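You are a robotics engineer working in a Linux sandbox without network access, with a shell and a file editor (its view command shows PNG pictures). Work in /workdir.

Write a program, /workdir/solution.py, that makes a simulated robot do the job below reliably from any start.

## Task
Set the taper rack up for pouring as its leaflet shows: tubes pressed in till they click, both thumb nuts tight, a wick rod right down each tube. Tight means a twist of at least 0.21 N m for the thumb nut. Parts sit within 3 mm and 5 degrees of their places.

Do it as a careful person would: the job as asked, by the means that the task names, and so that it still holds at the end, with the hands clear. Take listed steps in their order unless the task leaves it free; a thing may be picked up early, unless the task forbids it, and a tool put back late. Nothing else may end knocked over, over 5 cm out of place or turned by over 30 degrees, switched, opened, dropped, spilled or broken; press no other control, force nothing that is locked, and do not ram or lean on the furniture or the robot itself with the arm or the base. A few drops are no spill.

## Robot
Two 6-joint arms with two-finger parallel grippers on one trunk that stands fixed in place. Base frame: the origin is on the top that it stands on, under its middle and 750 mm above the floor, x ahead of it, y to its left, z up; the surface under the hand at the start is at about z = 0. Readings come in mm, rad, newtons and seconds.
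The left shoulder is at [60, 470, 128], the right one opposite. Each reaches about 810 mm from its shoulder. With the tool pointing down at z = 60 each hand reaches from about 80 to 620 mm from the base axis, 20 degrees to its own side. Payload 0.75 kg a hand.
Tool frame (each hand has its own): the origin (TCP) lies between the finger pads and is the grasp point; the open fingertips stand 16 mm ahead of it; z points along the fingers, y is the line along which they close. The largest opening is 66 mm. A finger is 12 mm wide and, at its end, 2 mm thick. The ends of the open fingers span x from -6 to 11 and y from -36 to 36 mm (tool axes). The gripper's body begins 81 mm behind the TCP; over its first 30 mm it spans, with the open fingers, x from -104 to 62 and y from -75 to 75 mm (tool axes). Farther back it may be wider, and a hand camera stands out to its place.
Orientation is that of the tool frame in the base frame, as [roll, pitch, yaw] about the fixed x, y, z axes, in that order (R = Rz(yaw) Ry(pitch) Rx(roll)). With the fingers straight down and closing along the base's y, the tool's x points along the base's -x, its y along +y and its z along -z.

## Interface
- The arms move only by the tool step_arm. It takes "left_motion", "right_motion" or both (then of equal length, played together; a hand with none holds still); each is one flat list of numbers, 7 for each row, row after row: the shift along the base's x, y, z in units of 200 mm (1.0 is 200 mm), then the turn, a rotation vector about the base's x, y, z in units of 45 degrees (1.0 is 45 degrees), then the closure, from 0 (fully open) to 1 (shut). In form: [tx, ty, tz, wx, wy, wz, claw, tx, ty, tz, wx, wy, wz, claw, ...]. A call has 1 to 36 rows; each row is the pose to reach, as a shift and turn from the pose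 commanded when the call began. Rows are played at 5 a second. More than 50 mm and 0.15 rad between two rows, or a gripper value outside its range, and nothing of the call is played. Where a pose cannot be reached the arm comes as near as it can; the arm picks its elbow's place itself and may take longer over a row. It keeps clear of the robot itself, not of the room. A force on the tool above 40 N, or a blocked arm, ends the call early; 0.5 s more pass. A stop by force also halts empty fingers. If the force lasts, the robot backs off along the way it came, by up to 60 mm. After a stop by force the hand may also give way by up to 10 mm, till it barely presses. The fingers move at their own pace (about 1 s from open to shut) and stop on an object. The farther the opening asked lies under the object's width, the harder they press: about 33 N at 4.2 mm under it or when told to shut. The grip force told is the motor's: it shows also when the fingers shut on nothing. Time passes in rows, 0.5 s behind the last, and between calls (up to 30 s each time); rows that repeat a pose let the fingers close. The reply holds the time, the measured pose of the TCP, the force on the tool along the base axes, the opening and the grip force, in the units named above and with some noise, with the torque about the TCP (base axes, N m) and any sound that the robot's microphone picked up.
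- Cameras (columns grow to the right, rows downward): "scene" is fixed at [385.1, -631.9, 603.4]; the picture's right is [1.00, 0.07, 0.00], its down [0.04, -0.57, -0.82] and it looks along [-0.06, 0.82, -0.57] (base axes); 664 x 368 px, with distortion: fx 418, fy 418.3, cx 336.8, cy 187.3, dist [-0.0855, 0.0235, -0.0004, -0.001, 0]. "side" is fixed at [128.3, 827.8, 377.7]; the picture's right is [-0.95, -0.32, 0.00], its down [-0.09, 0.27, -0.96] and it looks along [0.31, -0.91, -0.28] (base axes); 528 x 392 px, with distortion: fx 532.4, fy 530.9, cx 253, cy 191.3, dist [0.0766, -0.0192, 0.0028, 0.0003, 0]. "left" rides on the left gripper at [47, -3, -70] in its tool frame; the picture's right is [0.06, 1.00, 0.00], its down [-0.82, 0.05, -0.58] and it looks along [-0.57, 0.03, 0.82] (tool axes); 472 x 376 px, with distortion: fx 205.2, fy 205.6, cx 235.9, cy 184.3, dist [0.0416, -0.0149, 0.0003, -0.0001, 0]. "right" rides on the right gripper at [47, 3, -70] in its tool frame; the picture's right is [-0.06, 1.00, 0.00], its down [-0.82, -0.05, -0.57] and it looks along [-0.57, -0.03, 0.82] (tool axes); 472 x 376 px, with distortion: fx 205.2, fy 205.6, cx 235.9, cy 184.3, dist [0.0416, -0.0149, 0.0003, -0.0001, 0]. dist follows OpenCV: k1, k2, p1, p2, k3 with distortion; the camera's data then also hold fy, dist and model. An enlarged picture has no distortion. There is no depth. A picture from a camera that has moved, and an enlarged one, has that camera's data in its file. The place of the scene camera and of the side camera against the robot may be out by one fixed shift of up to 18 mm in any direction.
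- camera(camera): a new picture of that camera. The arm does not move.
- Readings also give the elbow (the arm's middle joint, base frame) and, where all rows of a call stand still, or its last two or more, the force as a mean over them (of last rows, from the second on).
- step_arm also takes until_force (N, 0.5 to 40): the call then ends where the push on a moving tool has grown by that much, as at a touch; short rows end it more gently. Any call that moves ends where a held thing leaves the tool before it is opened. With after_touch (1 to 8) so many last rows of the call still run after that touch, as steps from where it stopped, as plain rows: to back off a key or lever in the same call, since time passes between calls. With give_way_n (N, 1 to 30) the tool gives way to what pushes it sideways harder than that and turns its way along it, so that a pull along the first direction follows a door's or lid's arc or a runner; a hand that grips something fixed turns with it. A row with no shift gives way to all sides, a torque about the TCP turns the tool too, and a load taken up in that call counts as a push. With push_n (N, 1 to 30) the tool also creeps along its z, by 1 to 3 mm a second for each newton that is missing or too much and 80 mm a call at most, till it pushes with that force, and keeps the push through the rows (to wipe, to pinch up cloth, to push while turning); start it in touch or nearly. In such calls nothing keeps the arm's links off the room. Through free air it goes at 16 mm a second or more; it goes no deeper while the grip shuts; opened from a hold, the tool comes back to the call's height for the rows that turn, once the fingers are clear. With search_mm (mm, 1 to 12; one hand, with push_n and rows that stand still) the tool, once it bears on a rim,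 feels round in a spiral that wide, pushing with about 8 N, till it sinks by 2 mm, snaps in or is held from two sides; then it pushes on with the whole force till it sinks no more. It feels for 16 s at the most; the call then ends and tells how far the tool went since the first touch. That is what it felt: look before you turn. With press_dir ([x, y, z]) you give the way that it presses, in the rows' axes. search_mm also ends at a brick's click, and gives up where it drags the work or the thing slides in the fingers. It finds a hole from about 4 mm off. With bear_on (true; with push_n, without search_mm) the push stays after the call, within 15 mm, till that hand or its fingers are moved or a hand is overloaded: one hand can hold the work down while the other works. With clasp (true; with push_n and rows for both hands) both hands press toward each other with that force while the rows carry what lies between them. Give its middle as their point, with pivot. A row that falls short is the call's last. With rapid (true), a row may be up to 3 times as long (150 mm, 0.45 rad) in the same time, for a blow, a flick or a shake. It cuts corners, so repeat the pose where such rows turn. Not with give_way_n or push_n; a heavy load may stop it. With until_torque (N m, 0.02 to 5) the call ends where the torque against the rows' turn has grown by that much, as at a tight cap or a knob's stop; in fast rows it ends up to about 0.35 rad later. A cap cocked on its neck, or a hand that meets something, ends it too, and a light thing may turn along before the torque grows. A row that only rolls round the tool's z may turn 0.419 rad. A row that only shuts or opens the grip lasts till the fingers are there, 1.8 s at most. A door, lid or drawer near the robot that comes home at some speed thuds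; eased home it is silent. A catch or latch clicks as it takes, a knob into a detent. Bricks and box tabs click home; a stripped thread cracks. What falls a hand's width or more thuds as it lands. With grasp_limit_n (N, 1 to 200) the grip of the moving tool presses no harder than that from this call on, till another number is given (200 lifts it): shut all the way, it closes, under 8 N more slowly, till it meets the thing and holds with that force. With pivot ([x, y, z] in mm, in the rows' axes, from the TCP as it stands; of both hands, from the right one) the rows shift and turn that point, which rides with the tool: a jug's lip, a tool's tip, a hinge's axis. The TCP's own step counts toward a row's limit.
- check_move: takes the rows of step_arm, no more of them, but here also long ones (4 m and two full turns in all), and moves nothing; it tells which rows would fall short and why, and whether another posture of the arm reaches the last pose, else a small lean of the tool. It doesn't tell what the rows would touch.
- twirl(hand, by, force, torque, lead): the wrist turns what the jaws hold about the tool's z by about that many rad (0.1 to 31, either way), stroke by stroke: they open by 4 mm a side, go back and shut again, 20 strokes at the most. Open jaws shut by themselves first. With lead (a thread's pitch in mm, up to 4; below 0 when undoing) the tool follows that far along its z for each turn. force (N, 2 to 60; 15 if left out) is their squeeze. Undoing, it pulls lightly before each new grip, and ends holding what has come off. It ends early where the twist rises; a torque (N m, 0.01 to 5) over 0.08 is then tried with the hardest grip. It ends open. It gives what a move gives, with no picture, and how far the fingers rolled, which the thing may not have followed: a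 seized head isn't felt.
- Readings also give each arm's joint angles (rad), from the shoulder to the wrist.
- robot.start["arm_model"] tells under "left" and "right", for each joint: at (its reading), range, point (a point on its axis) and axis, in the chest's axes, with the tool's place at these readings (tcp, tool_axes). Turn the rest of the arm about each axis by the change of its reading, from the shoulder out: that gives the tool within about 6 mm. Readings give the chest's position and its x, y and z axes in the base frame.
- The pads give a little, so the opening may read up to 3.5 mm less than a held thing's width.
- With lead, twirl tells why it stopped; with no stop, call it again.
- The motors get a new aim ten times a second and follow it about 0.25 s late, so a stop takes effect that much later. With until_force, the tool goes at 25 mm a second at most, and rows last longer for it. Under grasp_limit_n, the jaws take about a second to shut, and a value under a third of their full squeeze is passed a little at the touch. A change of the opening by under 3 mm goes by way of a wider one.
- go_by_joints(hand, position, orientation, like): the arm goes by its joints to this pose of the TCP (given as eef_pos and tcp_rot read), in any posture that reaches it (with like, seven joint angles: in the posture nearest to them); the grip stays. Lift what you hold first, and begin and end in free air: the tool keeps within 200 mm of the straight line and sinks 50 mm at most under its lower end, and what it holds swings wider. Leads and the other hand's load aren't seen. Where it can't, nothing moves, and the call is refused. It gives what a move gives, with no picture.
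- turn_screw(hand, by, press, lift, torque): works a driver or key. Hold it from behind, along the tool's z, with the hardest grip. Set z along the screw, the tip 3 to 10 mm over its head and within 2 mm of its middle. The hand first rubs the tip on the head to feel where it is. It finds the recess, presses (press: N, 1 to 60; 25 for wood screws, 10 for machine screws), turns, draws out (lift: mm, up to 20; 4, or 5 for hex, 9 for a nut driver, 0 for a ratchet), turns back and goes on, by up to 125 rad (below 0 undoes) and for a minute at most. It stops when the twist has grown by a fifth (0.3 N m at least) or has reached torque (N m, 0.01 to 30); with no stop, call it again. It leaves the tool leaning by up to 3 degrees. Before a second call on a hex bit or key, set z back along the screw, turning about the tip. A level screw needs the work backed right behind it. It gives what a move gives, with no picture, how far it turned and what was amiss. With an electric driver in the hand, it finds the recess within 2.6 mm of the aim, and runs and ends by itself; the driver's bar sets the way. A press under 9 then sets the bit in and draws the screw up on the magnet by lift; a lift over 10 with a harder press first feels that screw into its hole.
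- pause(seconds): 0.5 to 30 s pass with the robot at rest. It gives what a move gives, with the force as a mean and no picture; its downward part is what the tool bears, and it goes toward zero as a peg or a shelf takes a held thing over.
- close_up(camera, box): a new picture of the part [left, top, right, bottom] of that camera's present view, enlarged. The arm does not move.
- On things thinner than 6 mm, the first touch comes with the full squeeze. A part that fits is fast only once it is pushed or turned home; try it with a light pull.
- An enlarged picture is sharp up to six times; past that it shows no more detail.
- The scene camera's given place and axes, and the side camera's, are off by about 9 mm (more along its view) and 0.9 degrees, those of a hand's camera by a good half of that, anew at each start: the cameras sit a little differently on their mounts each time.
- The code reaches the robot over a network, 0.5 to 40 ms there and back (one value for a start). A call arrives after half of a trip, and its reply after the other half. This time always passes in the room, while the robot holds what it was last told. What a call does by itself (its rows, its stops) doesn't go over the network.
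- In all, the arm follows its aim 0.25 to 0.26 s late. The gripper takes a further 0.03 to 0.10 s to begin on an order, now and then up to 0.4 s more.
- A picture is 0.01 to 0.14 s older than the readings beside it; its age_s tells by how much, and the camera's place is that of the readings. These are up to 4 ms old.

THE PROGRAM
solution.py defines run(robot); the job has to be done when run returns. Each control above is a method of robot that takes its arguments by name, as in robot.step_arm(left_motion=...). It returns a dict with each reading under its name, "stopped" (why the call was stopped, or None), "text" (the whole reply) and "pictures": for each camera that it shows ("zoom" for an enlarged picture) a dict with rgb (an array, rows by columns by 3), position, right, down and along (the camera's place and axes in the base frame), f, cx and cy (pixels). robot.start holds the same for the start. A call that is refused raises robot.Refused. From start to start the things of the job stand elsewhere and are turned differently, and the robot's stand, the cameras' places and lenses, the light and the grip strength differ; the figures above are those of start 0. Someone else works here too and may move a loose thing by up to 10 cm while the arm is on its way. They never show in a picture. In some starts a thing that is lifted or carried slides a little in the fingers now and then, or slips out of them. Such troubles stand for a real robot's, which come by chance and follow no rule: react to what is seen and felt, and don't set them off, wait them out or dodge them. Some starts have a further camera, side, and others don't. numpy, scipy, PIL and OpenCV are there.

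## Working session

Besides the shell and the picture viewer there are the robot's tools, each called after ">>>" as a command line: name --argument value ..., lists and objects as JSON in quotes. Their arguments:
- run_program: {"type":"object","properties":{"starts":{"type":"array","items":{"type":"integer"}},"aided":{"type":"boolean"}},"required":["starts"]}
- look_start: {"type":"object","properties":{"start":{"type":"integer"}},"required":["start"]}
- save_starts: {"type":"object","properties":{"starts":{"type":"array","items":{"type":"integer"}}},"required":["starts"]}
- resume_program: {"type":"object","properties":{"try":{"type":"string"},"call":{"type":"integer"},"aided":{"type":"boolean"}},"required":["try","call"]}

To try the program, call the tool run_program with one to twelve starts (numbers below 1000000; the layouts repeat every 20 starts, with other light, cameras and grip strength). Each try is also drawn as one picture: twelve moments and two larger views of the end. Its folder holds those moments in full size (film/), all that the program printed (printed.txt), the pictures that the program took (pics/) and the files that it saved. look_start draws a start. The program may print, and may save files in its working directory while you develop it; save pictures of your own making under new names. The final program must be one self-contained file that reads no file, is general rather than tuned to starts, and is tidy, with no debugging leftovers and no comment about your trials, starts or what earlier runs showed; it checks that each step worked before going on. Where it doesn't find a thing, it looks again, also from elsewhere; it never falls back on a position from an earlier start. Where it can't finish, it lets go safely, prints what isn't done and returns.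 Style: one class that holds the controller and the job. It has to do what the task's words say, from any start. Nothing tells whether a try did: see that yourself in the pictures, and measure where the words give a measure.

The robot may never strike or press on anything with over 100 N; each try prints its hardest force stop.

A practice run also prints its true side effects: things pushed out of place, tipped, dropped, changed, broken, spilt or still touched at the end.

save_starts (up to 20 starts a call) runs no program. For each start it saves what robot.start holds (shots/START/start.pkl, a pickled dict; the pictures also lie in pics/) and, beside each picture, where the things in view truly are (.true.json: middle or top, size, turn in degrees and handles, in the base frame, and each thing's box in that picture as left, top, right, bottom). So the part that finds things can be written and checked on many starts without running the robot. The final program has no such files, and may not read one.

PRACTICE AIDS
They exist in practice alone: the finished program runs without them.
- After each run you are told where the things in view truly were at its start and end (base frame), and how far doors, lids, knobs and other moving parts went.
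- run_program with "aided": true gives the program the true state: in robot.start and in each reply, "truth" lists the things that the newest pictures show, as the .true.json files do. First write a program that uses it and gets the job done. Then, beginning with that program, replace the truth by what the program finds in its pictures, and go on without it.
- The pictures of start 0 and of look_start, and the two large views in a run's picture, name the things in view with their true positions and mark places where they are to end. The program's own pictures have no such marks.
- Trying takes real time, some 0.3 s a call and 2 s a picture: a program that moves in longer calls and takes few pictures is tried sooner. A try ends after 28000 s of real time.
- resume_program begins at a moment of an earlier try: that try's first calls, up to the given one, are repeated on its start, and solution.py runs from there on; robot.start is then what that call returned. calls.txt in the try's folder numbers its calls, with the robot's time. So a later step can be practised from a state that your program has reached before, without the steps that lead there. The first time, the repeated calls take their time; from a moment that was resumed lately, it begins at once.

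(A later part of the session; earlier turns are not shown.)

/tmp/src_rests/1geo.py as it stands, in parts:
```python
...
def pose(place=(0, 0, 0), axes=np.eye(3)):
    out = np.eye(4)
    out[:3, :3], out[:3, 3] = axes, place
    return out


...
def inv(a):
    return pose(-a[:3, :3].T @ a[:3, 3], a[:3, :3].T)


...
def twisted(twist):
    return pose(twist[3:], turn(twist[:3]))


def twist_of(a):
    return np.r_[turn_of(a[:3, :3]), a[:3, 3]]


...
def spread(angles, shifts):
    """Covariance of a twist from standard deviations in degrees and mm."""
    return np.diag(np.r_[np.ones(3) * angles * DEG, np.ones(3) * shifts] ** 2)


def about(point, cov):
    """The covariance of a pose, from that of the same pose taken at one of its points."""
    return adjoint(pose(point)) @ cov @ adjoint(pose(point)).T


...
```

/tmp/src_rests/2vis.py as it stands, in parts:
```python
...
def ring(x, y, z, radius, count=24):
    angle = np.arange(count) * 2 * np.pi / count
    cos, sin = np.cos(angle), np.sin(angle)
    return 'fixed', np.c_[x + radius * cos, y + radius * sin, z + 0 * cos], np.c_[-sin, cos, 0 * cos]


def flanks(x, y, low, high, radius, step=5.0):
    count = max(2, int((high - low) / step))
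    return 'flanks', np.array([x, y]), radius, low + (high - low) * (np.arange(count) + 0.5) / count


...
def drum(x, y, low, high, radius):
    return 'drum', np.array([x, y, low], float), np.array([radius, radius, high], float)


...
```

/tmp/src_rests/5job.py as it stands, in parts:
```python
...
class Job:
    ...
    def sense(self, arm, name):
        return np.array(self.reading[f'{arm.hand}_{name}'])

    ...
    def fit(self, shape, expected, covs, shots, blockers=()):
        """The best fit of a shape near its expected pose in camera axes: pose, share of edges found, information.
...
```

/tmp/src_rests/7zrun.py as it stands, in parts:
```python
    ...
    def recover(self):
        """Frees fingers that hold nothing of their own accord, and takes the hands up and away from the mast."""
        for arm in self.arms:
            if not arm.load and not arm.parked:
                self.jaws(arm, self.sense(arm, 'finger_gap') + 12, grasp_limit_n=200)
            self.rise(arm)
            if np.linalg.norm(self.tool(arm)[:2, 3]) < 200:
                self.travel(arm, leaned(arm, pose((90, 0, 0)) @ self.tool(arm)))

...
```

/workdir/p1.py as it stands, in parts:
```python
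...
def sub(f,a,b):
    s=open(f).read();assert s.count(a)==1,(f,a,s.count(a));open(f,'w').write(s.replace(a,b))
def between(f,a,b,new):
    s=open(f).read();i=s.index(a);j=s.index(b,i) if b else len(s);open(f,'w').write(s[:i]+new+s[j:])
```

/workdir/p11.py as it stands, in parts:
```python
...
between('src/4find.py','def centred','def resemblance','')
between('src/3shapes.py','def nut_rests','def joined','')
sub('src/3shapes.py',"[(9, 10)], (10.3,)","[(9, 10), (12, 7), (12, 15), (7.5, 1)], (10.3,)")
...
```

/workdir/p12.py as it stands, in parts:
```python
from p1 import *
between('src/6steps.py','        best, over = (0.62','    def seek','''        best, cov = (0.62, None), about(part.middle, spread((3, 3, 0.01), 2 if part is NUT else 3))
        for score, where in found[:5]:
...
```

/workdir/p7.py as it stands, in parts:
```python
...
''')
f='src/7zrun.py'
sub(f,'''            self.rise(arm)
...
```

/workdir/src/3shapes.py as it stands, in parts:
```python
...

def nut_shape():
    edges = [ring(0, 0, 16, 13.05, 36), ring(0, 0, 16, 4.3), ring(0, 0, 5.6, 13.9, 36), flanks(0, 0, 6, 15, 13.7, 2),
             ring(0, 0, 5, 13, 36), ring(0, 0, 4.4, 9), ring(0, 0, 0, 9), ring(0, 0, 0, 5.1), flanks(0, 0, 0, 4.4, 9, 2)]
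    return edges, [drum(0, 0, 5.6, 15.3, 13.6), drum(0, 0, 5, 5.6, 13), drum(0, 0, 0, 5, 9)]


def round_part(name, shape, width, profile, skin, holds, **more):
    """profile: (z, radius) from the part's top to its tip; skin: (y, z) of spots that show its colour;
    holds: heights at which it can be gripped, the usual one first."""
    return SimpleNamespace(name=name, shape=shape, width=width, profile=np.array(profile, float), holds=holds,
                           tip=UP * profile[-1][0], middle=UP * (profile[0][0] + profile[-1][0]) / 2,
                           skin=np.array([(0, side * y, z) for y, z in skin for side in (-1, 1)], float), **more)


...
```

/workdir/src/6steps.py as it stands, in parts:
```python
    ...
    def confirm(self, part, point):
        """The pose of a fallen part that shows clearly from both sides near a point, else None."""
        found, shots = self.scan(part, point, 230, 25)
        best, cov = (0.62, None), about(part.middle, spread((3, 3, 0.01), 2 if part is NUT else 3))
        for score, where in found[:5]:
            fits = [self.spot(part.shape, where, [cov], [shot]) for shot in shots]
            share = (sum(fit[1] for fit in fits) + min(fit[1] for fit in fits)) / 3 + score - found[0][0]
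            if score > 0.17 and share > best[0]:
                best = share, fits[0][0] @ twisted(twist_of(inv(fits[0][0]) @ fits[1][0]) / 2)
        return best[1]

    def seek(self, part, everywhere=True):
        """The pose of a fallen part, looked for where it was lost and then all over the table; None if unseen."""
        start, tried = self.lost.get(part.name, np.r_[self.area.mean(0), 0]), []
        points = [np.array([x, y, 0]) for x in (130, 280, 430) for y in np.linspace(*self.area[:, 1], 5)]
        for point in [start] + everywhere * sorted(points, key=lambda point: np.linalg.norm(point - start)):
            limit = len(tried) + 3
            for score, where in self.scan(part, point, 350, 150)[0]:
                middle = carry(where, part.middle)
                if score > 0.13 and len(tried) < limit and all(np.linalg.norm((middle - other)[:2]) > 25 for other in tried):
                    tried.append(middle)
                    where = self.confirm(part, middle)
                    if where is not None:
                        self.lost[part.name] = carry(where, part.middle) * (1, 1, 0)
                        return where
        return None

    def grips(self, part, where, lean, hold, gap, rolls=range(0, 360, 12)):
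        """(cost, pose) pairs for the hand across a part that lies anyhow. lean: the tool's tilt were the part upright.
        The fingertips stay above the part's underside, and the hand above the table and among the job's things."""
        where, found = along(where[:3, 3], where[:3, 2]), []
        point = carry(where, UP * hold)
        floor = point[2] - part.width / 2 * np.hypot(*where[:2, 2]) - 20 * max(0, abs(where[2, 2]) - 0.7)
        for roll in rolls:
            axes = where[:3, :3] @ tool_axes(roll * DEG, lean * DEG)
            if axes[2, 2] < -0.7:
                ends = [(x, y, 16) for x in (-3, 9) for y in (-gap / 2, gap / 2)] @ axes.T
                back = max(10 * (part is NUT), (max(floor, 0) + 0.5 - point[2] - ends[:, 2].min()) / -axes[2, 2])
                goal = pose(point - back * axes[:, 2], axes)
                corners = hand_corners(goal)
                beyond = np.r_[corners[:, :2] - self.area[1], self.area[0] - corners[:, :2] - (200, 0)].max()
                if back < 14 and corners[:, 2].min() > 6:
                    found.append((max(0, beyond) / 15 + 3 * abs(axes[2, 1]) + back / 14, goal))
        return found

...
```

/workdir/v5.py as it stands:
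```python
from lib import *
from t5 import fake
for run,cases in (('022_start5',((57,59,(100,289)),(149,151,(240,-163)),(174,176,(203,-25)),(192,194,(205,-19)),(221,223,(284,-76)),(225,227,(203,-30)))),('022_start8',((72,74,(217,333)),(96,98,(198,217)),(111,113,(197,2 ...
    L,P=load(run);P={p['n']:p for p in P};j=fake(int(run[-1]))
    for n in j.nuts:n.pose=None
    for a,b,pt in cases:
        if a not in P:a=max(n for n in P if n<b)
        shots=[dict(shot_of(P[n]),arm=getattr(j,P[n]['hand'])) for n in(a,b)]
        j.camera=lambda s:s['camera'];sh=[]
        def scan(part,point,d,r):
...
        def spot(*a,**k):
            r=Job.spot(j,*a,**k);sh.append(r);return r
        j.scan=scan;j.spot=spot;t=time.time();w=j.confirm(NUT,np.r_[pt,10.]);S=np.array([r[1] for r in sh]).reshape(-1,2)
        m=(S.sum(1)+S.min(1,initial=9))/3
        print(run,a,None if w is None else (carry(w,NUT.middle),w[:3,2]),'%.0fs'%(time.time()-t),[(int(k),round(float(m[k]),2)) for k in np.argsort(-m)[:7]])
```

```bash
cd /workdir; export OMP_NUM_THREADS=1 OPENBLAS_NUM_THREADS=1; cat > p13.py <<'E'
from p1 import *
between('src/3shapes.py','def nut_shape','def round_part','''def nut_shape():
    head = [ring(0, 0, 16, 13.05, 36), ring(0, 0, 16, 4.3), flanks(0, 0, 6, 15, 13.7, 2), ring(0, 0, 5.8, 13.9, 36)]
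    collar = [ring(0, 0, 5, 13.1, 36), ring(0, 0, 4.3, 9.1), flanks(0, 0, 0, 4.3, 9.1, 2), ring(0, 0, 0, 9.1)]
    solids = [drum(0, 0, 5.8, 15.3, 13.6), drum(0, 0, 5, 5.8, 13.1), drum(0, 0, 0, 5, 9.1)]
    return head + collar + [ring(0, 0, 0, 5.2)], solids


''')
between('src/6steps.py','        best, cov = (0.62','    def seek','''        best, cov = (0.62, None), about(part.middle, spread((3, 3, 0.01), 2 if part is NUT else 3))
        for score, where in found[:5]:
            fits = [self.spot(part.shape, where, [cov], [shot]) for shot in shots]
            again = [self.spot(part.shape, fit[0], [cov], [shot]) for fit, shot in zip(fits[::-1], shots)]
            (one, first), (two, second) = (max(pair, key=lambda fit: fit[1]) for pair in zip(fits, again))
            share = (first + second + min(first, second)) / 3 + score - found[0][0]
            if score > 0.17 and share > best[0]:
                best = share, one @ twisted(twist_of(inv(one) @ two) / 2)
        return best[1]

''')
sub('src/6steps.py',"for x in (-3, 9) for y","for x in (-4, 7) for y")
sub('src/6steps.py',"goal = pose(point - back * axes[:, 2], axes)","goal = pose(point - axes @ (2, 0, back), axes)")
sub('src/7zrun.py','''            if not arm.load and not arm.parked:
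''','''            if not arm.load and not arm.parked and self.sense(arm, 'finger_gap') > 3:
''')
E
python3 p13.py; sed -i "s/(('022_start5',/(('023_start8',((56,58,(264,195)),(154,156,(347,-149)),(174,176,(352,-145)))),('022_start5',/; s/.reshape(-1,2)/.reshape(-1,2,2).max(1)/" v5.py; python3 v5.py
```

```text
    0.39 [ 0.01  0.   -1.  ]; 0.31 [-0.01  0.02  1.  ];
023_start8 56 (array([266.37, 199.08,   8.87]), array([ 0.01,  0.01, -1.  ])) 3s [(0, 0.92), (1, 0.65)]
    0.35 [-0.   -0.01 -1.  ]; 0.32 [0.01 0.   1.  ];
023_start8 154 None 4s [(1, 0.64), (0, 0.61)]
    0.34 [ 0.01 -0.01 -1.  ]; 0.33 [0.02 0.   1.  ];
023_start8 174 (array([ 351.86, -143.16,    6.95]), array([ 0.01, -0.01,  1.  ])) 3s [(1, 0.66), (0, 0.63)]
    0.53 [-0.02  0.    1.  ];
022_start5 57 (array([100.27, 289.61,   8.4 ]), array([-0.01,  0.01,  1.  ])) 3s [(0, 0.87)]
    0.33 [ 0.03 -0.02 -1.  ]; 0.32 [0.01 0.   1.  ];
022_start5 149 (array([ 238.22, -161.53,    8.57]), array([-0.  , -0.01, -1.  ])) 4s [(0, 0.91), (1, 0.69)]
    0.33 [0.86 0.51 0.02]; 0.25 [-0.86 -0.5   0.12];
022_start5 174 (array([198.11, -23.34,  14.44]), array([0.85, 0.52, 0.01])) 4s [(0, 0.89), (1, 0.75)]
    0.32 [0.87 0.49 0.02]; 0.26 [-0.87 -0.47  0.17];
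022_start5 192 (array([201.89, -20.01,  14.49]), array([0.87, 0.49, 0.02])) 4s [(0, 0.85), (1, 0.67)]
    0.12 [-0.98  0.02  0.22]; 0.12 [-0.35  0.94  0.05]; 0.11 [ 0.98  0.19 -0.  ]; 0.11 [-0.99 -0.11  0.05]; 0.11 [ 0.47 -0.88  0.01];
022_start5 221 None 5s [(4, 0.67), (1, 0.54), (0, 0.37), (2, 0.24), (3, 0.08)]
    0.32 [ 0.4  -0.62  0.68];
022_start5 225 (array([203.15, -26.86,  13.2 ]), array([ 0.4 , -0.6 ,  0.69])) 3s [(0, 0.86)]
    0.40 [-0.  0. -1.];
022_start8 72 (array([217.87, 336.07,   7.88]), array([ 0.01,  0.02, -1.  ])) 3s [(0, 0.89)]
    0.34 [ 0.13 -0.99  0.  ]; 0.28 [-0.1   0.99  0.01];
022_start8 96 (array([196.96, 220.78,  13.1 ]), array([ 0.13, -0.99, -0.01])) 4s [(0, 0.89), (1, 0.76)]
    0.33 [ 0.13 -0.99  0.01]; 0.27 [-0.1   0.98  0.2 ];
022_start8 111 (array([196.96, 220.76,  13.84]), array([ 0.13, -0.99, -0.  ])) 4s [(0, 0.88), (1, 0.65)]
```

```bash
cd /workdir && ls && wc -l src/*.py && cat build.sh && cat v5.py
```

```text
E_rack.pkl
E_rods.pkl
E_trough.pkl
E_tubes.pkl
__pycache__
base0.py
build.sh
ck.py
ck_data.py
dev.py
e1.py
f2.py
fing.pkl
geo.py
heldrods.pkl
k2.py
kin.py
last.py
lay.py
lib.py
m3.py
meas.py
mont.py
ns.py
ns2.py
old
p1.py
p10.py
p11.py
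p12.py
p13.py
p2.py
p3.py
p4.py
p5.py
p6.py
p7.py
p8.py
p9.py
pics
rd.sh
reach.py
reg.py
runs
shots
show.py
solution.py
src
start0
summ.py
t1.py
t10.py
t11.py
t12.py
t13.py
t14.py
t15.py
t16.py
t2.py
t3.py
t4.py
t5.py
t6.py
t7.py
t8.py
t9.py
v1.py
v2.py
v3.py
v4.py
v5.py
v6.py
v7.py
vis.py
x_a.py
x_drop.py
x_nut.py
x_settle.py
x_tube.py
   188 src/1geo.py
   217 src/2vis.py
   150 src/3shapes.py
   147 src/4find.py
   428 src/5job.py
   302 src/6steps.py
   402 src/7more.py
    48 src/7zrun.py
   100 src/8dev.py
     4 src/9run.py
  1986 total
#!/bin/bash
# usage: build.sh [experiment.py]
cd /workdir
if [ -n "$1" ]; then cat src/[1-7]*.py src/8dev.py "$@" > solution.py; else cat src/[1-7]*.py src/9run.py > solution.py; fi
python3 -m py_compile solution.py && wc -l solution.py
from lib import *
from t5 import fake
for run,cases in (('023_start8',((56,58,(264,195)),(154,156,(347,-149)),(174,176,(352,-145)))),('022_start5',((57,59,(100,289)),(149,151,(240,-163)),(174,176,(203,-25)),(192,194,(205,-19)),(221,223,(284,-76)),(225,227,(203,-30)))),('022_start8',((72,74,(217,333)),(96,98,(198,217)),(111,113,(197,217))))):
    L,P=load(run);P={p['n']:p for p in P};j=fake(int(run[-1]))
    for n in j.nuts:n.pose=None
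    for a,b,pt in cases:
        if a not in P:a=max(n for n in P if n<b)
        shots=[dict(shot_of(P[n]),arm=getattr(j,P[n]['hand'])) for n in(a,b)]
        j.camera=lambda s:s['camera'];sh=[]
        def scan(part,point,d,r):
            f=resting_poses(part,shots,[(j.whole(t)[1],j.where(t)) for t in j.known()],point,r+2,j.rng);print('   ',*['%.2f %s;'%(c,w[:3,2]) for c,w in f[:5]]);return f,shots
        def spot(*a,**k):
            r=Job.spot(j,*a,**k);sh.append(r);return r
        j.scan=scan;j.spot=spot;t=time.time();w=j.confirm(NUT,np.r_[pt,10.]);S=np.array([r[1] for r in sh]).reshape(-1,2,2).max(1)
        m=(S.sum(1)+S.min(1,initial=9))/3
        print(run,a,None if w is None else (carry(w,NUT.middle),w[:3,2]),'%.0fs'%(time.time()-t),[(int(k),round(float(m[k]),2)) for k in np.argsort(-m)[:7]])
```

```bash
cd /workdir && cat src/1geo.py src/2vis.py src/3shapes.py
```

```text
"""Sets up the taper rack: tubes, pouring trough, thumb nuts and wick rods, by hand camera and touch."""
import itertools
from types import SimpleNamespace

import cv2
import numpy as np
from scipy.spatial.transform import Rotation

UP = np.array([0.0, 0.0, 1.0])
DEG = np.pi / 180


# Rigid poses are 4 x 4 matrices in mm; a twist is a rotation vector followed by a shift.

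def turn(vector):
    return cv2.Rodrigues(np.array(vector, float))[0]


def turn_of(matrix):
    return Rotation.from_matrix(matrix).as_rotvec()


def pose(place=(0, 0, 0), axes=np.eye(3)):
    out = np.eye(4)
    out[:3, :3], out[:3, 3] = axes, place
    return out


def pose_of(place, axes):
    """A pose from a place and three rounded axis directions."""
    return pose(place, turn(turn_of(np.array(axes, float).T)))


def flat(x, y, yaw=0.0, z=0.0):
    return pose((x, y, z), turn(UP * yaw))


def along(place, axis):
    """A pose whose z is this direction."""
    return pose(place, turn(UP * heading(axis)) @ turn([0, np.arccos(np.clip(axis[2], -1, 1)), 0]))


def inv(a):
    return pose(-a[:3, :3].T @ a[:3, 3], a[:3, :3].T)


def carry(a, points):
    return np.asarray(points, float) @ a[:3, :3].T + a[:3, 3]


def twisted(twist):
    return pose(twist[3:], turn(twist[:3]))


def twist_of(a):
    return np.r_[turn_of(a[:3, :3]), a[:3, 3]]


def apart(a, b):
    """The turn and shift, in base axes, that bring pose a to pose b."""
    return np.r_[turn_of(b[:3, :3] @ a[:3, :3].T), b[:3, 3] - a[:3, 3]]


def nudged(a, twist):
    return pose(a[:3, 3] + twist[3:], turn(twist[:3]) @ a[:3, :3])


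def raised(a, height):
    return pose(UP * height) @ a


def adjoint(a):
    out = np.kron(np.eye(2), a[:3, :3])
    out[3:, :3] = np.cross(a[:3, 3], a[:3, :3].T).T
    return out


def spread(angles, shifts):
    """Covariance of a twist from standard deviations in degrees and mm."""
    return np.diag(np.r_[np.ones(3) * angles * DEG, np.ones(3) * shifts] ** 2)


def about(point, cov):
    """The covariance of a pose, from that of the same pose taken at one of its points."""
    return adjoint(pose(point)) @ cov @ adjoint(pose(point)).T


def unit(v):
    return v / (np.linalg.norm(v, axis=-1, keepdims=True) + 1e-12)


def wrap(angle, period=2 * np.pi):
    return (angle + period / 2) % period - period / 2


def heading(v):
    return np.arctan2(v[1], v[0])


def tool_axes(azimuth, tilt=0.0):
    """Fingers down, leaning by tilt toward the azimuth, closing along a level line."""
    return turn(UP * azimuth) @ turn([0, -tilt, 0]) @ np.diag([-1.0, 1.0, -1.0])


def lean_of(held):
    """The tilt of the tool at which a part that lies like this in the fingers is upright."""
    return np.arctan2(-held[0, 2], -held[2, 2])


# The arm: its joints, and how the true joint angles differ from the read ones.

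JOINTS, SHOULDER, ELBOW, WRIST, ROLL = [0, 1, 3, 4, 5, 6], 1, 2, 4, 5
FLAW_SPREAD = np.array([0.4, 1.2, 2.0, 2.5, 2.5, 1.5, 0.7, 2.0, 1.5, 1.5]) * DEG


def arm_of(start, hand):
    model, chest = start['arm_model'][hand], pose_of(start['chest position'], start['chest axes'])
    points = carry(chest, model['point'])[JOINTS]
    return SimpleNamespace(hand=hand, rest=np.array(model['at'])[JOINTS], limits=np.array(model['range'])[JOINTS],
                           points=points, shoulder=points[1], tool=chest @ pose_of(model['tcp'], model['tool_axes']),
                           axes=unit(np.array(model['axis'])[JOINTS] @ chest[:3, :3].T))


def forward(arm, angles):
    """The tool's pose and, in columns, the turn and shift that each joint gives it."""
    link, axes, points = np.eye(4), [], []
    for point, axis, change in zip(arm.points, arm.axes, angles - arm.rest):
        axes.append(link[:3, :3] @ axis)
        points.append(carry(link, point))
        swing = turn(axis * change)
        link = link @ pose(point - swing @ point, swing)
    tool = link @ arm.tool
    return tool, np.c_[axes, np.cross(axes, tool[:3, 3] - points)].T


def flaw_effects(jacobian):
    """Joint errors per flaw: an offset for each joint, and a sag under the arm's weight for four."""
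    return np.c_[np.eye(6), np.diag(jacobian[5] / 500)[:, 1:5]]


def dead_band(jacobian):
    """How far friction leaves each joint behind its command; the shoulder's grows with the arm's overhang."""
    return np.array([2.2, 0.032 * abs(jacobian[5, 1]), 6.5, 3.3, 3.5, 1.0]) * 1e-3


def solve(arm, goal, angles):
    """Joint angles for a tool pose, and by how much they miss it."""
    scale = np.array([200, 200, 200, 1, 1, 1])
    for _ in range(40):
        tool, jacobian = forward(arm, angles)
        miss, jacobian = apart(tool, goal) * scale, jacobian * scale[:, None]
        step = np.linalg.solve(jacobian.T @ jacobian + 50 * np.eye(6), jacobian.T @ miss)
        if np.abs(step).max() < 2e-5:
            break
        angles = np.clip(angles + step * min(1, 0.4 / np.abs(step).max()), *(arm.limits + (0.1, -0.1)).T)
    return angles, np.abs(miss).max()


def stretch(arm, goal):
    """Distance from the shoulder to the wrist for a tool pose."""
    return np.linalg.norm(goal[:3, 3] - 200 * goal[:3, 2] - arm.shoulder)


def bearing(arm, point):
    return heading(point - arm.shoulder)


def reach(arm, points):
    """Level distance from the shoulder to each point."""
    return np.linalg.norm(np.asarray(points)[..., :2] - arm.shoulder[:2], axis=-1)


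def leaned(arm, goal, point=(0, 0, 0), most=585):
    """The pose, leaning toward the shoulder about a point of the tool as far as the arm's length requires."""
    pivot = pose(carry(goal, point))
    axis = turn(UP * bearing(arm, pivot[:3, 3])) @ (0, -1, 0)
    for angle in np.arange(0, 60) * DEG:
        there = pivot @ pose(axes=turn(axis * angle)) @ inv(pivot) @ goal
        if stretch(arm, there) < most:
            break
    return there


def posture(arm, goal):
    """Elbow-up joint angles for a tool pose, and by how much they miss it."""
    toward, sense = bearing(arm, goal[:3, 3] - 200 * goal[:3, 2]), np.sign(arm.axes[0, 2])
    roll = wrap(heading(goal[:3, 1]) - np.pi / 2 - toward)
    return solve(arm, goal, np.array([toward * sense, 0.2, 1.4, 0, 1.4, -roll * sense]))


# A shape is a list of edges that show in pictures and a list of solids that hide edges.

def line(a, b, step=6.0):
    a, b = np.array(a, float), np.array(b, float)
    count = max(2, int(np.linalg.norm(b - a) / step))
    return 'fixed', a + np.outer((np.arange(count) + 0.5) / count, b - a), np.tile(unit(b - a), (count, 1))


def ring(x, y, z, radius, count=24):
    angle = np.arange(count) * 2 * np.pi / count
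    cos, sin = np.cos(angle), np.sin(angle)
    return 'fixed', np.c_[x + radius * cos, y + radius * sin, z + 0 * cos], np.c_[-sin, cos, 0 * cos]


def flanks(x, y, low, high, radius, step=5.0):
    count = max(2, int((high - low) / step))
    return 'flanks', np.array([x, y]), radius, low + (high - low) * (np.arange(count) + 0.5) / count


def frame(half_x, half_y, z, step=6.0):
    corners = [(half_x, half_y, z), (-half_x, half_y, z), (-half_x, -half_y, z), (half_x, -half_y, z)]
    return [line(corners[i - 1], corners[i], step) for i in range(4)]


def slab(half_x, half_y, low, high, step=6.0):
    uprights = [line((i * half_x, j * half_y, low), (i * half_x, j * half_y, high), step)
                for i in (-1, 1) for j in (-1, 1)]
    return frame(half_x, half_y, low, step) + frame(half_x, half_y, high, step) + uprights


def box(low, high):
    return 'box', np.array(low, float), np.array(high, float)


def drum(x, y, low, high, radius):
    return 'drum', np.array([x, y, low], float), np.array([radius, radius, high], float)


def edge_points(edges, eye):
    """Points and tangents of the edges as they lie for a camera at eye, and the edge of each."""
    points, tangents = [], []
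    for edge in edges:
        if edge[0] == 'fixed':
            points.append(edge[1])
            tangents.append(edge[2])
            continue
        _, middle, radius, heights = edge
        toward = eye[:2] - middle
        half = np.arccos(min(1.0, radius / (np.linalg.norm(toward) + 1e-9)))
        angle = np.repeat(heading(toward) + np.array([half, -half]), len(heights))
        points.append(np.c_[middle + radius * np.c_[np.cos(angle), np.sin(angle)], np.tile(heights, 2)])
        tangents.append(np.outer(np.repeat([1, -1], len(heights)), UP))
    return np.vstack(points), np.vstack(tangents), np.repeat(np.arange(len(points)), [len(p) for p in points])


def hidden(points, eye, solids, grow=-0.4):
    """Which points lie behind one of the solids, seen from eye."""
    ray, out = eye - points, np.zeros(len(points), bool)
    with np.errstate(all='ignore'):
        for kind, low, high in solids:
            one, two = (low - grow - points) / ray, (high + grow - points) / ray
            enter, leave = np.minimum(one, two), np.maximum(one, two)
            if kind == 'drum':
                off, run = points[:, :2] - low[:2], ray[:, :2]
                a, b = (run * run).sum(1), (off * run).sum(1)
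                root = np.sqrt(b * b - a * ((off * off).sum(1) - (high[0] + grow) ** 2))
                enter[:, :2], leave[:, :2] = ((-b - root) / a)[:, None], ((root - b) / a)[:, None]
            enter, leave = enter.max(1), leave.min(1)
            out |= (enter < leave) & (leave > 0) & (enter < 1)
    return out


# A shot is one picture with its lens data and the mask of the fingers.

def pixels(shot, points):
    depth = np.maximum(points[..., 2], 1.0)
    x, y = points[..., 0] / depth, points[..., 1] / depth
    if 'dist' in shot:
        k1, k2, p1, p2 = (float(k) for k in shot['dist'][:4])
        square = np.minimum(x * x + y * y, 2.5)
        gain = 1 + square * (k1 + square * k2)
        x, y = (x * gain + 2 * p1 * x * y + p2 * (square + 2 * x * x),
                y * gain + 2 * p2 * x * y + p1 * (square + 2 * y * y))
    return np.stack([shot['f'] * x + shot['cx'], shot.get('fy', shot['f']) * y + shot['cy']], -1)


def in_view(shot, points, margin=4):
    spots = pixels(shot, points)
    height, width = shot['mask'].shape
    inside = (points[:, 2] > 10) & (spots > margin).all(1) & (spots < (width - 1 - margin, height - 1 - margin)).all(1)
    inside[inside] = ~shot['mask'][spots[inside, 1].astype(int), spots[inside, 0].astype(int)]
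    return inside


def normals_of(shot, points, tangents):
    return unit(pixels(shot, points + 0.1 * tangents) - pixels(shot, points))[:, ::-1] * (1, -1)


def visible_edges(shape, seen, blockers=()):
    """Edge points, tangents and edge numbers of a shape at pose seen (camera axes) that nothing hides."""
    eye = inv(seen)[:3, 3]
    points, tangents, number = edge_points(shape[0], eye)
    keep = ~hidden(points, eye, shape[1])
    for solids, where, grow in blockers:
        keep &= ~hidden(carry(inv(where) @ seen, points), inv(where)[:3, 3], solids, grow)
    return points[keep], tangents[keep], number[keep]


def nearest_edges(shot, spots, normals, span):
    """Offset along each normal to the likeliest picture edge, and that edge's contrast."""
    steps = np.arange(-np.ceil(span) - 1, np.ceil(span) + 1.1, 0.5)
    along = normals[:, ::-1] * (1, -1)
    profile = 0
    for side in (-1.2, 0, 1.2):
        at = ((spots + side * along)[:, None] + steps[None, :, None] * normals[:, None]).astype(np.float32)
        profile = profile + cv2.remap(shot['image'], at, None, cv2.INTER_CUBIC, borderMode=cv2.BORDER_REPLICATE) / 3
    slope = np.linalg.norm(profile[:, 2:] - profile[:, :-2], axis=2)
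    contrast = slope[:, 1:-1] / (profile[:, 2:-2].mean(2) + 40)
    steps = steps[2:-2]
    peak = (slope[:, 1:-1] >= slope[:, 2:]) & (slope[:, 1:-1] > slope[:, :-2])
    best = (peak * contrast / (contrast + 0.1) * np.exp(-(steps / span) ** 2)).argmax(1)
    row = np.arange(len(spots))
    a, b, c = (slope[row, best + k] for k in range(3))
    offset = steps[best] + np.clip(0.25 * (a - c) / np.minimum(a - 2 * b + c, -1e-6), -0.5, 0.5)
    return offset, (contrast * peak)[row, best]


def edge_field(shot, blur):
    """Strength of sharp picture edges in eight directions, blurred, with a border of zeros."""
    if 'field' not in shot:
        image = cv2.GaussianBlur(np.log(shot['image'] + 20), (0, 0), 0.7)
        dx, dy = cv2.Sobel(image, -1, 1, 0) / 8, cv2.Sobel(image, -1, 0, 1) / 8
        xx, xy, yy = (dx * dx).sum(2), (dx * dy).sum(2), (dy * dy).sum(2)
        across = [np.sqrt(np.abs(xx * np.cos(a) ** 2 + xy * np.sin(2 * a) + yy * np.sin(a) ** 2), dtype=np.float32)
                  for a in np.arange(8) * np.pi / 8]
        layers = np.maximum(np.stack([across[k] - across[k - 4] for k in range(8)], -1), 0)
        layers = np.maximum(layers - cv2.GaussianBlur(layers, (0, 0), 2), 0)
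        shot['field'] = {0: layers / (layers + 0.015) * ~shot['mask'][..., None]}
    if blur not in shot['field']:
        soft = cv2.GaussianBlur(shot['field'][0], (0, 0), blur) * np.sqrt(blur)
        shot['field'][blur] = np.pad(soft, ((1, 1), (1, 1), (0, 0)))
    return shot['field'][blur]


def search(shape, seen, cov, shot, blockers, rng, count=1500):
    """Annealed particle search round the expected pose; returns a few good, distinct poses."""
    points, tangents, _ = visible_edges(shape, seen, blockers)
    keep = carry(seen, points)[:, 2] > 20
    keep[keep] = (np.abs(pixels(shot, carry(seen, points[keep])) - (shot['cx'], shot['cy'])) < 320).all(1)
    if keep.sum() < 10:
        return [seen]
    keep = rng.permutation(np.nonzero(keep)[0])[:160]
    points, tangents = points[keep], tangents[keep]
    normals = normals_of(shot, carry(seen, points), tangents @ seen[:3, :3].T)
    layer = np.round(heading(normals.T) * 8 / np.pi).astype(int) % 8
    root, last = np.linalg.cholesky(cov), np.array(shot['mask'].shape[::-1]) + 1

    def merit(draws, blur):
        twists = draws @ root.T
        axes = (seen[:3, :3] @ Rotation.from_rotvec(twists[:, :3]).as_matrix()).astype(np.float32)
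        moved = points.astype(np.float32) @ axes.transpose(0, 2, 1)
        moved += carry(seen, twists[:, 3:]).astype(np.float32)[:, None]
        at = np.clip((pixels(shot, moved) + 1.5).astype(int), 0, last)
        return edge_field(shot, blur)[at[..., 1], at[..., 0], layer].mean(1) - 0.002 * (draws ** 2).sum(1)

    draws = rng.normal(size=(3 * count, 6))
    for blur in (5, 5, 3, 3, 2, 2, 1, 1):
        elite = draws[np.argsort(-merit(draws, blur))[:count // 15]]
        one, two, three = (elite[rng.integers(len(elite), size=count)] for _ in range(3))
        draws = np.vstack([elite, one + rng.uniform(0, 0.6, (count, 1)) * (two - three)
                           + rng.normal(size=(count, 6)) * 0.01 * blur])
    found = []
    for draw in draws[np.argsort(-merit(draws, 1))[:count // 10]]:
        there = seen @ twisted(root @ draw)
        spots = pixels(shot, carry(there, points))
        if len(found) < 4 and all(np.linalg.norm(spots - other, axis=1).mean() > 2 for _, other in found):
            found.append((there, spots))
    return [there for there, _ in found]


def refine(shape, seen, prior, cov, shots, blockers=(), spans=(4, 2.5, 1.5, 1.5)):
    """Fits a shape's edges to the shots. Returns its pose, the share of edges found and their information."""
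    stiffness, share, information = np.linalg.inv(cov), 0.0, np.zeros((6, 6))
    for span in spans:
        points, tangents, _ = visible_edges(shape, seen, blockers)
        matches, total = [], 0
        for shot in shots:
            keep = np.nonzero(in_view(shot, carry(seen, points)))[0]
            if len(keep) == 0:
                continue
            there, slack = carry(seen, points[keep]), np.sqrt(shot['zoom'])
            spots, normals = pixels(shot, there), normals_of(shot, there, tangents[keep] @ seen[:3, :3].T)
            offset, contrast = nearest_edges(shot, spots, normals, span * slack)
            good = contrast > 0.02
            total += len(keep)
            matches.append((shot, points[keep][good], (spots + offset[:, None] * normals)[good],
                            normals[good] / slack, contrast[good] / (contrast[good] + 0.04)))
        if sum(len(match[1]) for match in matches) < 12:
            return seen, 0.0, np.zeros((6, 6))
        for _ in range(3):
            rows, misses = [], []
            for shot, own, goal, normals, _ in matches:
                there = carry(seen, own)
                spots = pixels(shot, there)
                slope = np.stack([((pixels(shot, there + 0.01 * axis) - spots) * normals).sum(1) * 100
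                                  for axis in seen[:3, :3].T], 1)
                rows.append(np.c_[np.cross(own, slope), slope])
                misses.append(((goal - spots) * normals).sum(1))
            rows, misses = np.vstack(rows), np.concatenate(misses)
            weight = np.concatenate([match[4] for match in matches]) / (1 + (misses / (0.45 * span)) ** 2) ** 2
            information = (rows.T * weight) @ rows
            pull = (rows.T * weight) @ misses - stiffness @ twist_of(inv(prior) @ seen)
            seen = seen @ twisted(np.linalg.solve(information + stiffness, pull))
        share = np.exp(-(misses / 0.8) ** 2).sum() / total
    return seen, share, information


# The parts, each in its own frame: z up, from the table for things that stand, from the top for tubes and rods.

HOLES, POSTS, SLOTS = (-60, -20, 20, 60), (-115, 115), ((-28, -28), (-28, 28), (28, 28), (28, -28))
BASE_TOP, SHOULDER_TOP, TUBE_TOP, STUD_TOP = 20.0, 98.0, 105.2, 118.0
PLATE_TOP, ROD_TOP, TUBE_LENGTH, ROD_LENGTH, PITCH = 106.0, 138.0, 96.0, 126.0, 1.25


def finger_shape(gap):
    edges = []
    for side in (-1, 1):
        outer, near, far = np.array([[8.28, gap / 2 + 1.61, 16], [8.28, gap / 2, 16], [-1.65, gap / 2, 16]])
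        corners = np.array([outer + (7.8, 18, -40), outer, near, far, far + (-23.7, 6.6, -65)]) * (1, side, 1)
        edges += [line(corners[0], corners[1], 2), line(corners[2], corners[3], 1.5), line(corners[3], corners[4], 2.5)]
    return edges, []


def finger_mask(shot, mount, gap):
    hull = np.array([[8.3, 1.6, 16], [8.3, 0, 16], [-1.7, 0, 16], [-27, 7, -55], [18, 26, -35], [24, 40, -45],
                     [10, 70, -70], [-27, 50, -80], [-27, 7, -80]]) + (0, gap / 2, 0)
    mask, lens = np.zeros(shot['rgb'].shape[:2], np.uint8), {key: shot[key] for key in ('f', 'cx', 'cy')}
    for side in (-1, 1):
        corners = carry(inv(mount), hull * (1, side, 1))
        corners[:, 2] = np.maximum(corners[:, 2], 5)
        cv2.fillConvexPoly(mask, cv2.convexHull(np.round(pixels(lens, corners)).astype(np.int32)), 1)
    return cv2.dilate(mask, np.ones((7, 7))) > 0


def rack_shape():
    edges = frame(135, 30, 2) + frame(134.8, 29.9, 19.6) + [ring(x, 0, 19.85, 8.05) for x in HOLES]
    solids = [box((-134.3, -29.3, 2), (134.3, 29.3, 19.6))]
    for x in POSTS:
        edges += [flanks(x, 0, 24, 96, 7.9), ring(x, 0, 19.9, 7.9, 16), ring(x, 0, 97.8, 7.9),
                  flanks(x, 0, 100, 116, 3.9, 3), ring(x, 0, STUD_TOP, 2.9, 12)]
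        solids += [drum(x, 0, BASE_TOP, 97.8, 7.9), drum(x, 0, SHOULDER_TOP, 116.5, 3.9)]
    return edges, solids


def trough_shape():
    def rim(half_x, half_y, z):
        return ([line((i * half_x, -20, z), (i * half_x, 20, z)) for i in (-1, 1)]
                + [line((-72, j * half_y, z), (72, j * half_y, z)) for j in (-1, 1)])

    edges = frame(130, 24.8, 0) + rim(78.7, 24.8, 19.6) + rim(76.3, 22.35, 19.6) + rim(76.3, 22.35, 7.6)
    edges += rim(78.7, 24.8, 7.6)[:2] + [ring(x, 0, 7.6, 12) for x in HOLES] + [ring(x, 0, 7.6, 4.8) for x in POSTS]
    solids = [box((-130, -24.8, 0), (130, 24.8, 7.6))]
    for i in (-1, 1):
        edges += [line((i * 130, -24.8, 7.6), (i * 130, 24.8, 7.6))]
        edges += [line((i * 130, j * 24.8, 7.6), (i * 80, j * 24.8, 7.6)) for j in (-1, 1)]
        solids += [box((-78.7, i * 23.6 - 1.25, 0), (78.7, i * 23.6 + 1.25, 19.6)),
                   box((i * 77.5 - 1.25, -24.8, 0), (i * 77.5 + 1.25, 24.8, 19.6))]
    return edges, solids


def block_shape(height):
    return slab(50, 50, 0, height, 4), [box((-50, -50, 0), (50, 50, height))]


def tube_shape():
    edges = [flanks(0, 0, -84, -2, 10.95, 4), ring(0, 0, 0, 8.5), ring(0, 0, -0.5, 10.8), ring(0, 0, -85, 10.9),
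             flanks(0, 0, -94, -86, 7.3, 2), ring(0, 0, -TUBE_LENGTH, 5.5, 16)]
    return edges, [drum(0, 0, -85, 0, 10.95), drum(0, 0, -TUBE_LENGTH, -85, 6.5)]


def rod_shape():
    edges = [flanks(0, 0, -16, -2, 5.9, 1.5), ring(0, 0, 0, 4.5), ring(0, 0, -1.7, 5.9), ring(0, 0, -17.6, 5.9),
             flanks(0, 0, -36, -19, 1.5, 3), flanks(0, 0, -123, -56, 1.5, 5)]
    return edges, [drum(0, 0, -17.6, -1.7, 5.9), drum(0, 0, -48, -37, 7), drum(0, 0, -ROD_LENGTH, -18, 1.5)]


def nut_shape():
    head = [ring(0, 0, 16, 13.05, 36), ring(0, 0, 16, 4.3), flanks(0, 0, 6, 15, 13.7, 2), ring(0, 0, 5.8, 13.9, 36)]
    collar = [ring(0, 0, 5, 13.1, 36), ring(0, 0, 4.3, 9.1), flanks(0, 0, 0, 4.3, 9.1, 2), ring(0, 0, 0, 9.1)]
    solids = [drum(0, 0, 5.8, 15.3, 13.6), drum(0, 0, 5, 5.8, 13.1), drum(0, 0, 0, 5, 9.1)]
    return head + collar + [ring(0, 0, 0, 5.2)], solids


def round_part(name, shape, width, profile, skin, holds, **more):
    """profile: (z, radius) from the part's top to its tip; skin: (y, z) of spots that show its colour;
    holds: heights at which it can be gripped, the usual one first."""
    return SimpleNamespace(name=name, shape=shape, width=width, profile=np.array(profile, float), holds=holds,
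                           tip=UP * profile[-1][0], middle=UP * (profile[0][0] + profile[-1][0]) / 2,
                           skin=np.array([(0, side * y, z) for y, z in skin for side in (-1, 1)], float), **more)


# For tubes and rods also: the height of the top when let go in the rack, the room needed above that, the arm's
# longest stretch there, the tool's tilts and side turn in degrees, and the jaws' opening in the block and the rack.
TUBE = round_part('tube', tube_shape(), 22, [(0, 11), (-85, 11), (-86, 7), (-TUBE_LENGTH, 6)],
                  [(5, -45), (5, -15), (5, -75)], (-15, -26, -42, -58, -74),
                  level=TUBE_TOP, headroom=30, most=580, tilts=range(0, 56, 5), span=90, gaps=(40, 30))
ROD = round_part('rod', rod_shape(), 12, [(0, 6), (-50, 6), (-ROD_LENGTH, 1.5)],
                 [(2, -9), (2, -4), (2, -14), (3, -40), (3, -45)], (-9,),
                 level=163.0, headroom=65, most=610, tilts=range(15, 56, 5), span=40, gaps=(26, 26))
NUT = round_part('nut', nut_shape(), 27.8, [(16, 13.7), (5.6, 13.7), (4.4, 9), (0, 9)], [(9, 10), (12, 7), (12, 15), (7.5, 1)], (10.3,))
TROUGH = SimpleNamespace(name='trough', shape=trough_shape(), width=49.6, tip=0 * UP)


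def underside(part, where):
    """The height of a round part's lowest point."""
    return (carry(where, part.profile[:, :1] * UP)[:, 2] - part.profile[:, 1] * np.hypot(*where[:2, 2])).min()


def joined(shape, part, place, with_edges=True):
    """A shape with a part added at a place."""
    place = np.array(place, float)
    edges = [(edge[0], edge[1] + place, edge[2]) if edge[0] == 'fixed'
             else (edge[0], edge[1] + place[:2], edge[2], edge[3] + place[2]) for edge in part[0] if with_edges]
    solids = [(kind, low + place, high + (place if kind == 'box' else UP * place)) for kind, low, high in part[1]]
    return shape[0] + edges, shape[1] + solids


def surface(solids):
    """Points on the solids, dense enough to test the hand against."""
    points = []
    for kind, low, high in solids:
        if kind == 'drum':
            points += [ring(*low[:2], z, high[0], 12)[1] for z in np.arange(high[2], low[2], -12)]
        else:
            x, y = np.meshgrid(*(np.linspace(a, b, int((b - a) / 8) + 2) for a, b in zip(low[:2], high[:2])))
            points.append(np.c_[x.ravel(), y.ravel(), np.full(x.size, high[2])])
    return np.vstack(points)


def robot_surface(arms):
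    """Points on the robot's mast, which leans back, and on the feet of its arms."""
    mast = [drum(-10, 0, 40, 70, 60)] + [drum(8 - 0.3 * z, 0, z - 1, z, 45) for z in range(90, 400, 25)]
    return surface(mast + [drum(*arm.shoulder[:2], z - 1, z, 100 if z < 20 else 60) for arm in arms for z in range(12, 140, 25)])


def clearance(tool, gap, points):
    """Least distance from the gripper at this pose to the points; below zero where one lies inside it."""
    x, y, z = carry(inv(tool), points).T
    back, y = 16 - z, np.abs(y)
    finger = [np.maximum(x - 9 - 0.2 * back, -0.94 * (x + 3 + 0.37 * back)),
              np.maximum(0.9 * (y - gap / 2 - 2 - 0.5 * back), gap / 2 - y), np.maximum(-back, back - 97)]
    body = [np.abs(x + 21) - 83, y - 75, z + 81]
    camera = [np.abs(x - 52) - 22, y - 25, z + 56]
    sides = np.array([finger, body, camera])
    return (np.linalg.norm(np.maximum(sides, 0), axis=1) + np.minimum(sides.max(1), 0)).min(initial=99)


def hand_corners(tool):
    """The corners of the gripper's body and of its camera."""
    return carry(tool, [(-104, -75, -81), (-104, 75, -81), (62, -75, -81), (62, 75, -81), (74, 0, -56)])


def footprint_gap(thing, where, points):
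    """Level distance from a thing's outline to each point."""
    return np.linalg.norm(np.maximum(np.abs(carry(inv(where), points)[:, :2]) - thing.size[:2], 0), axis=1)
```

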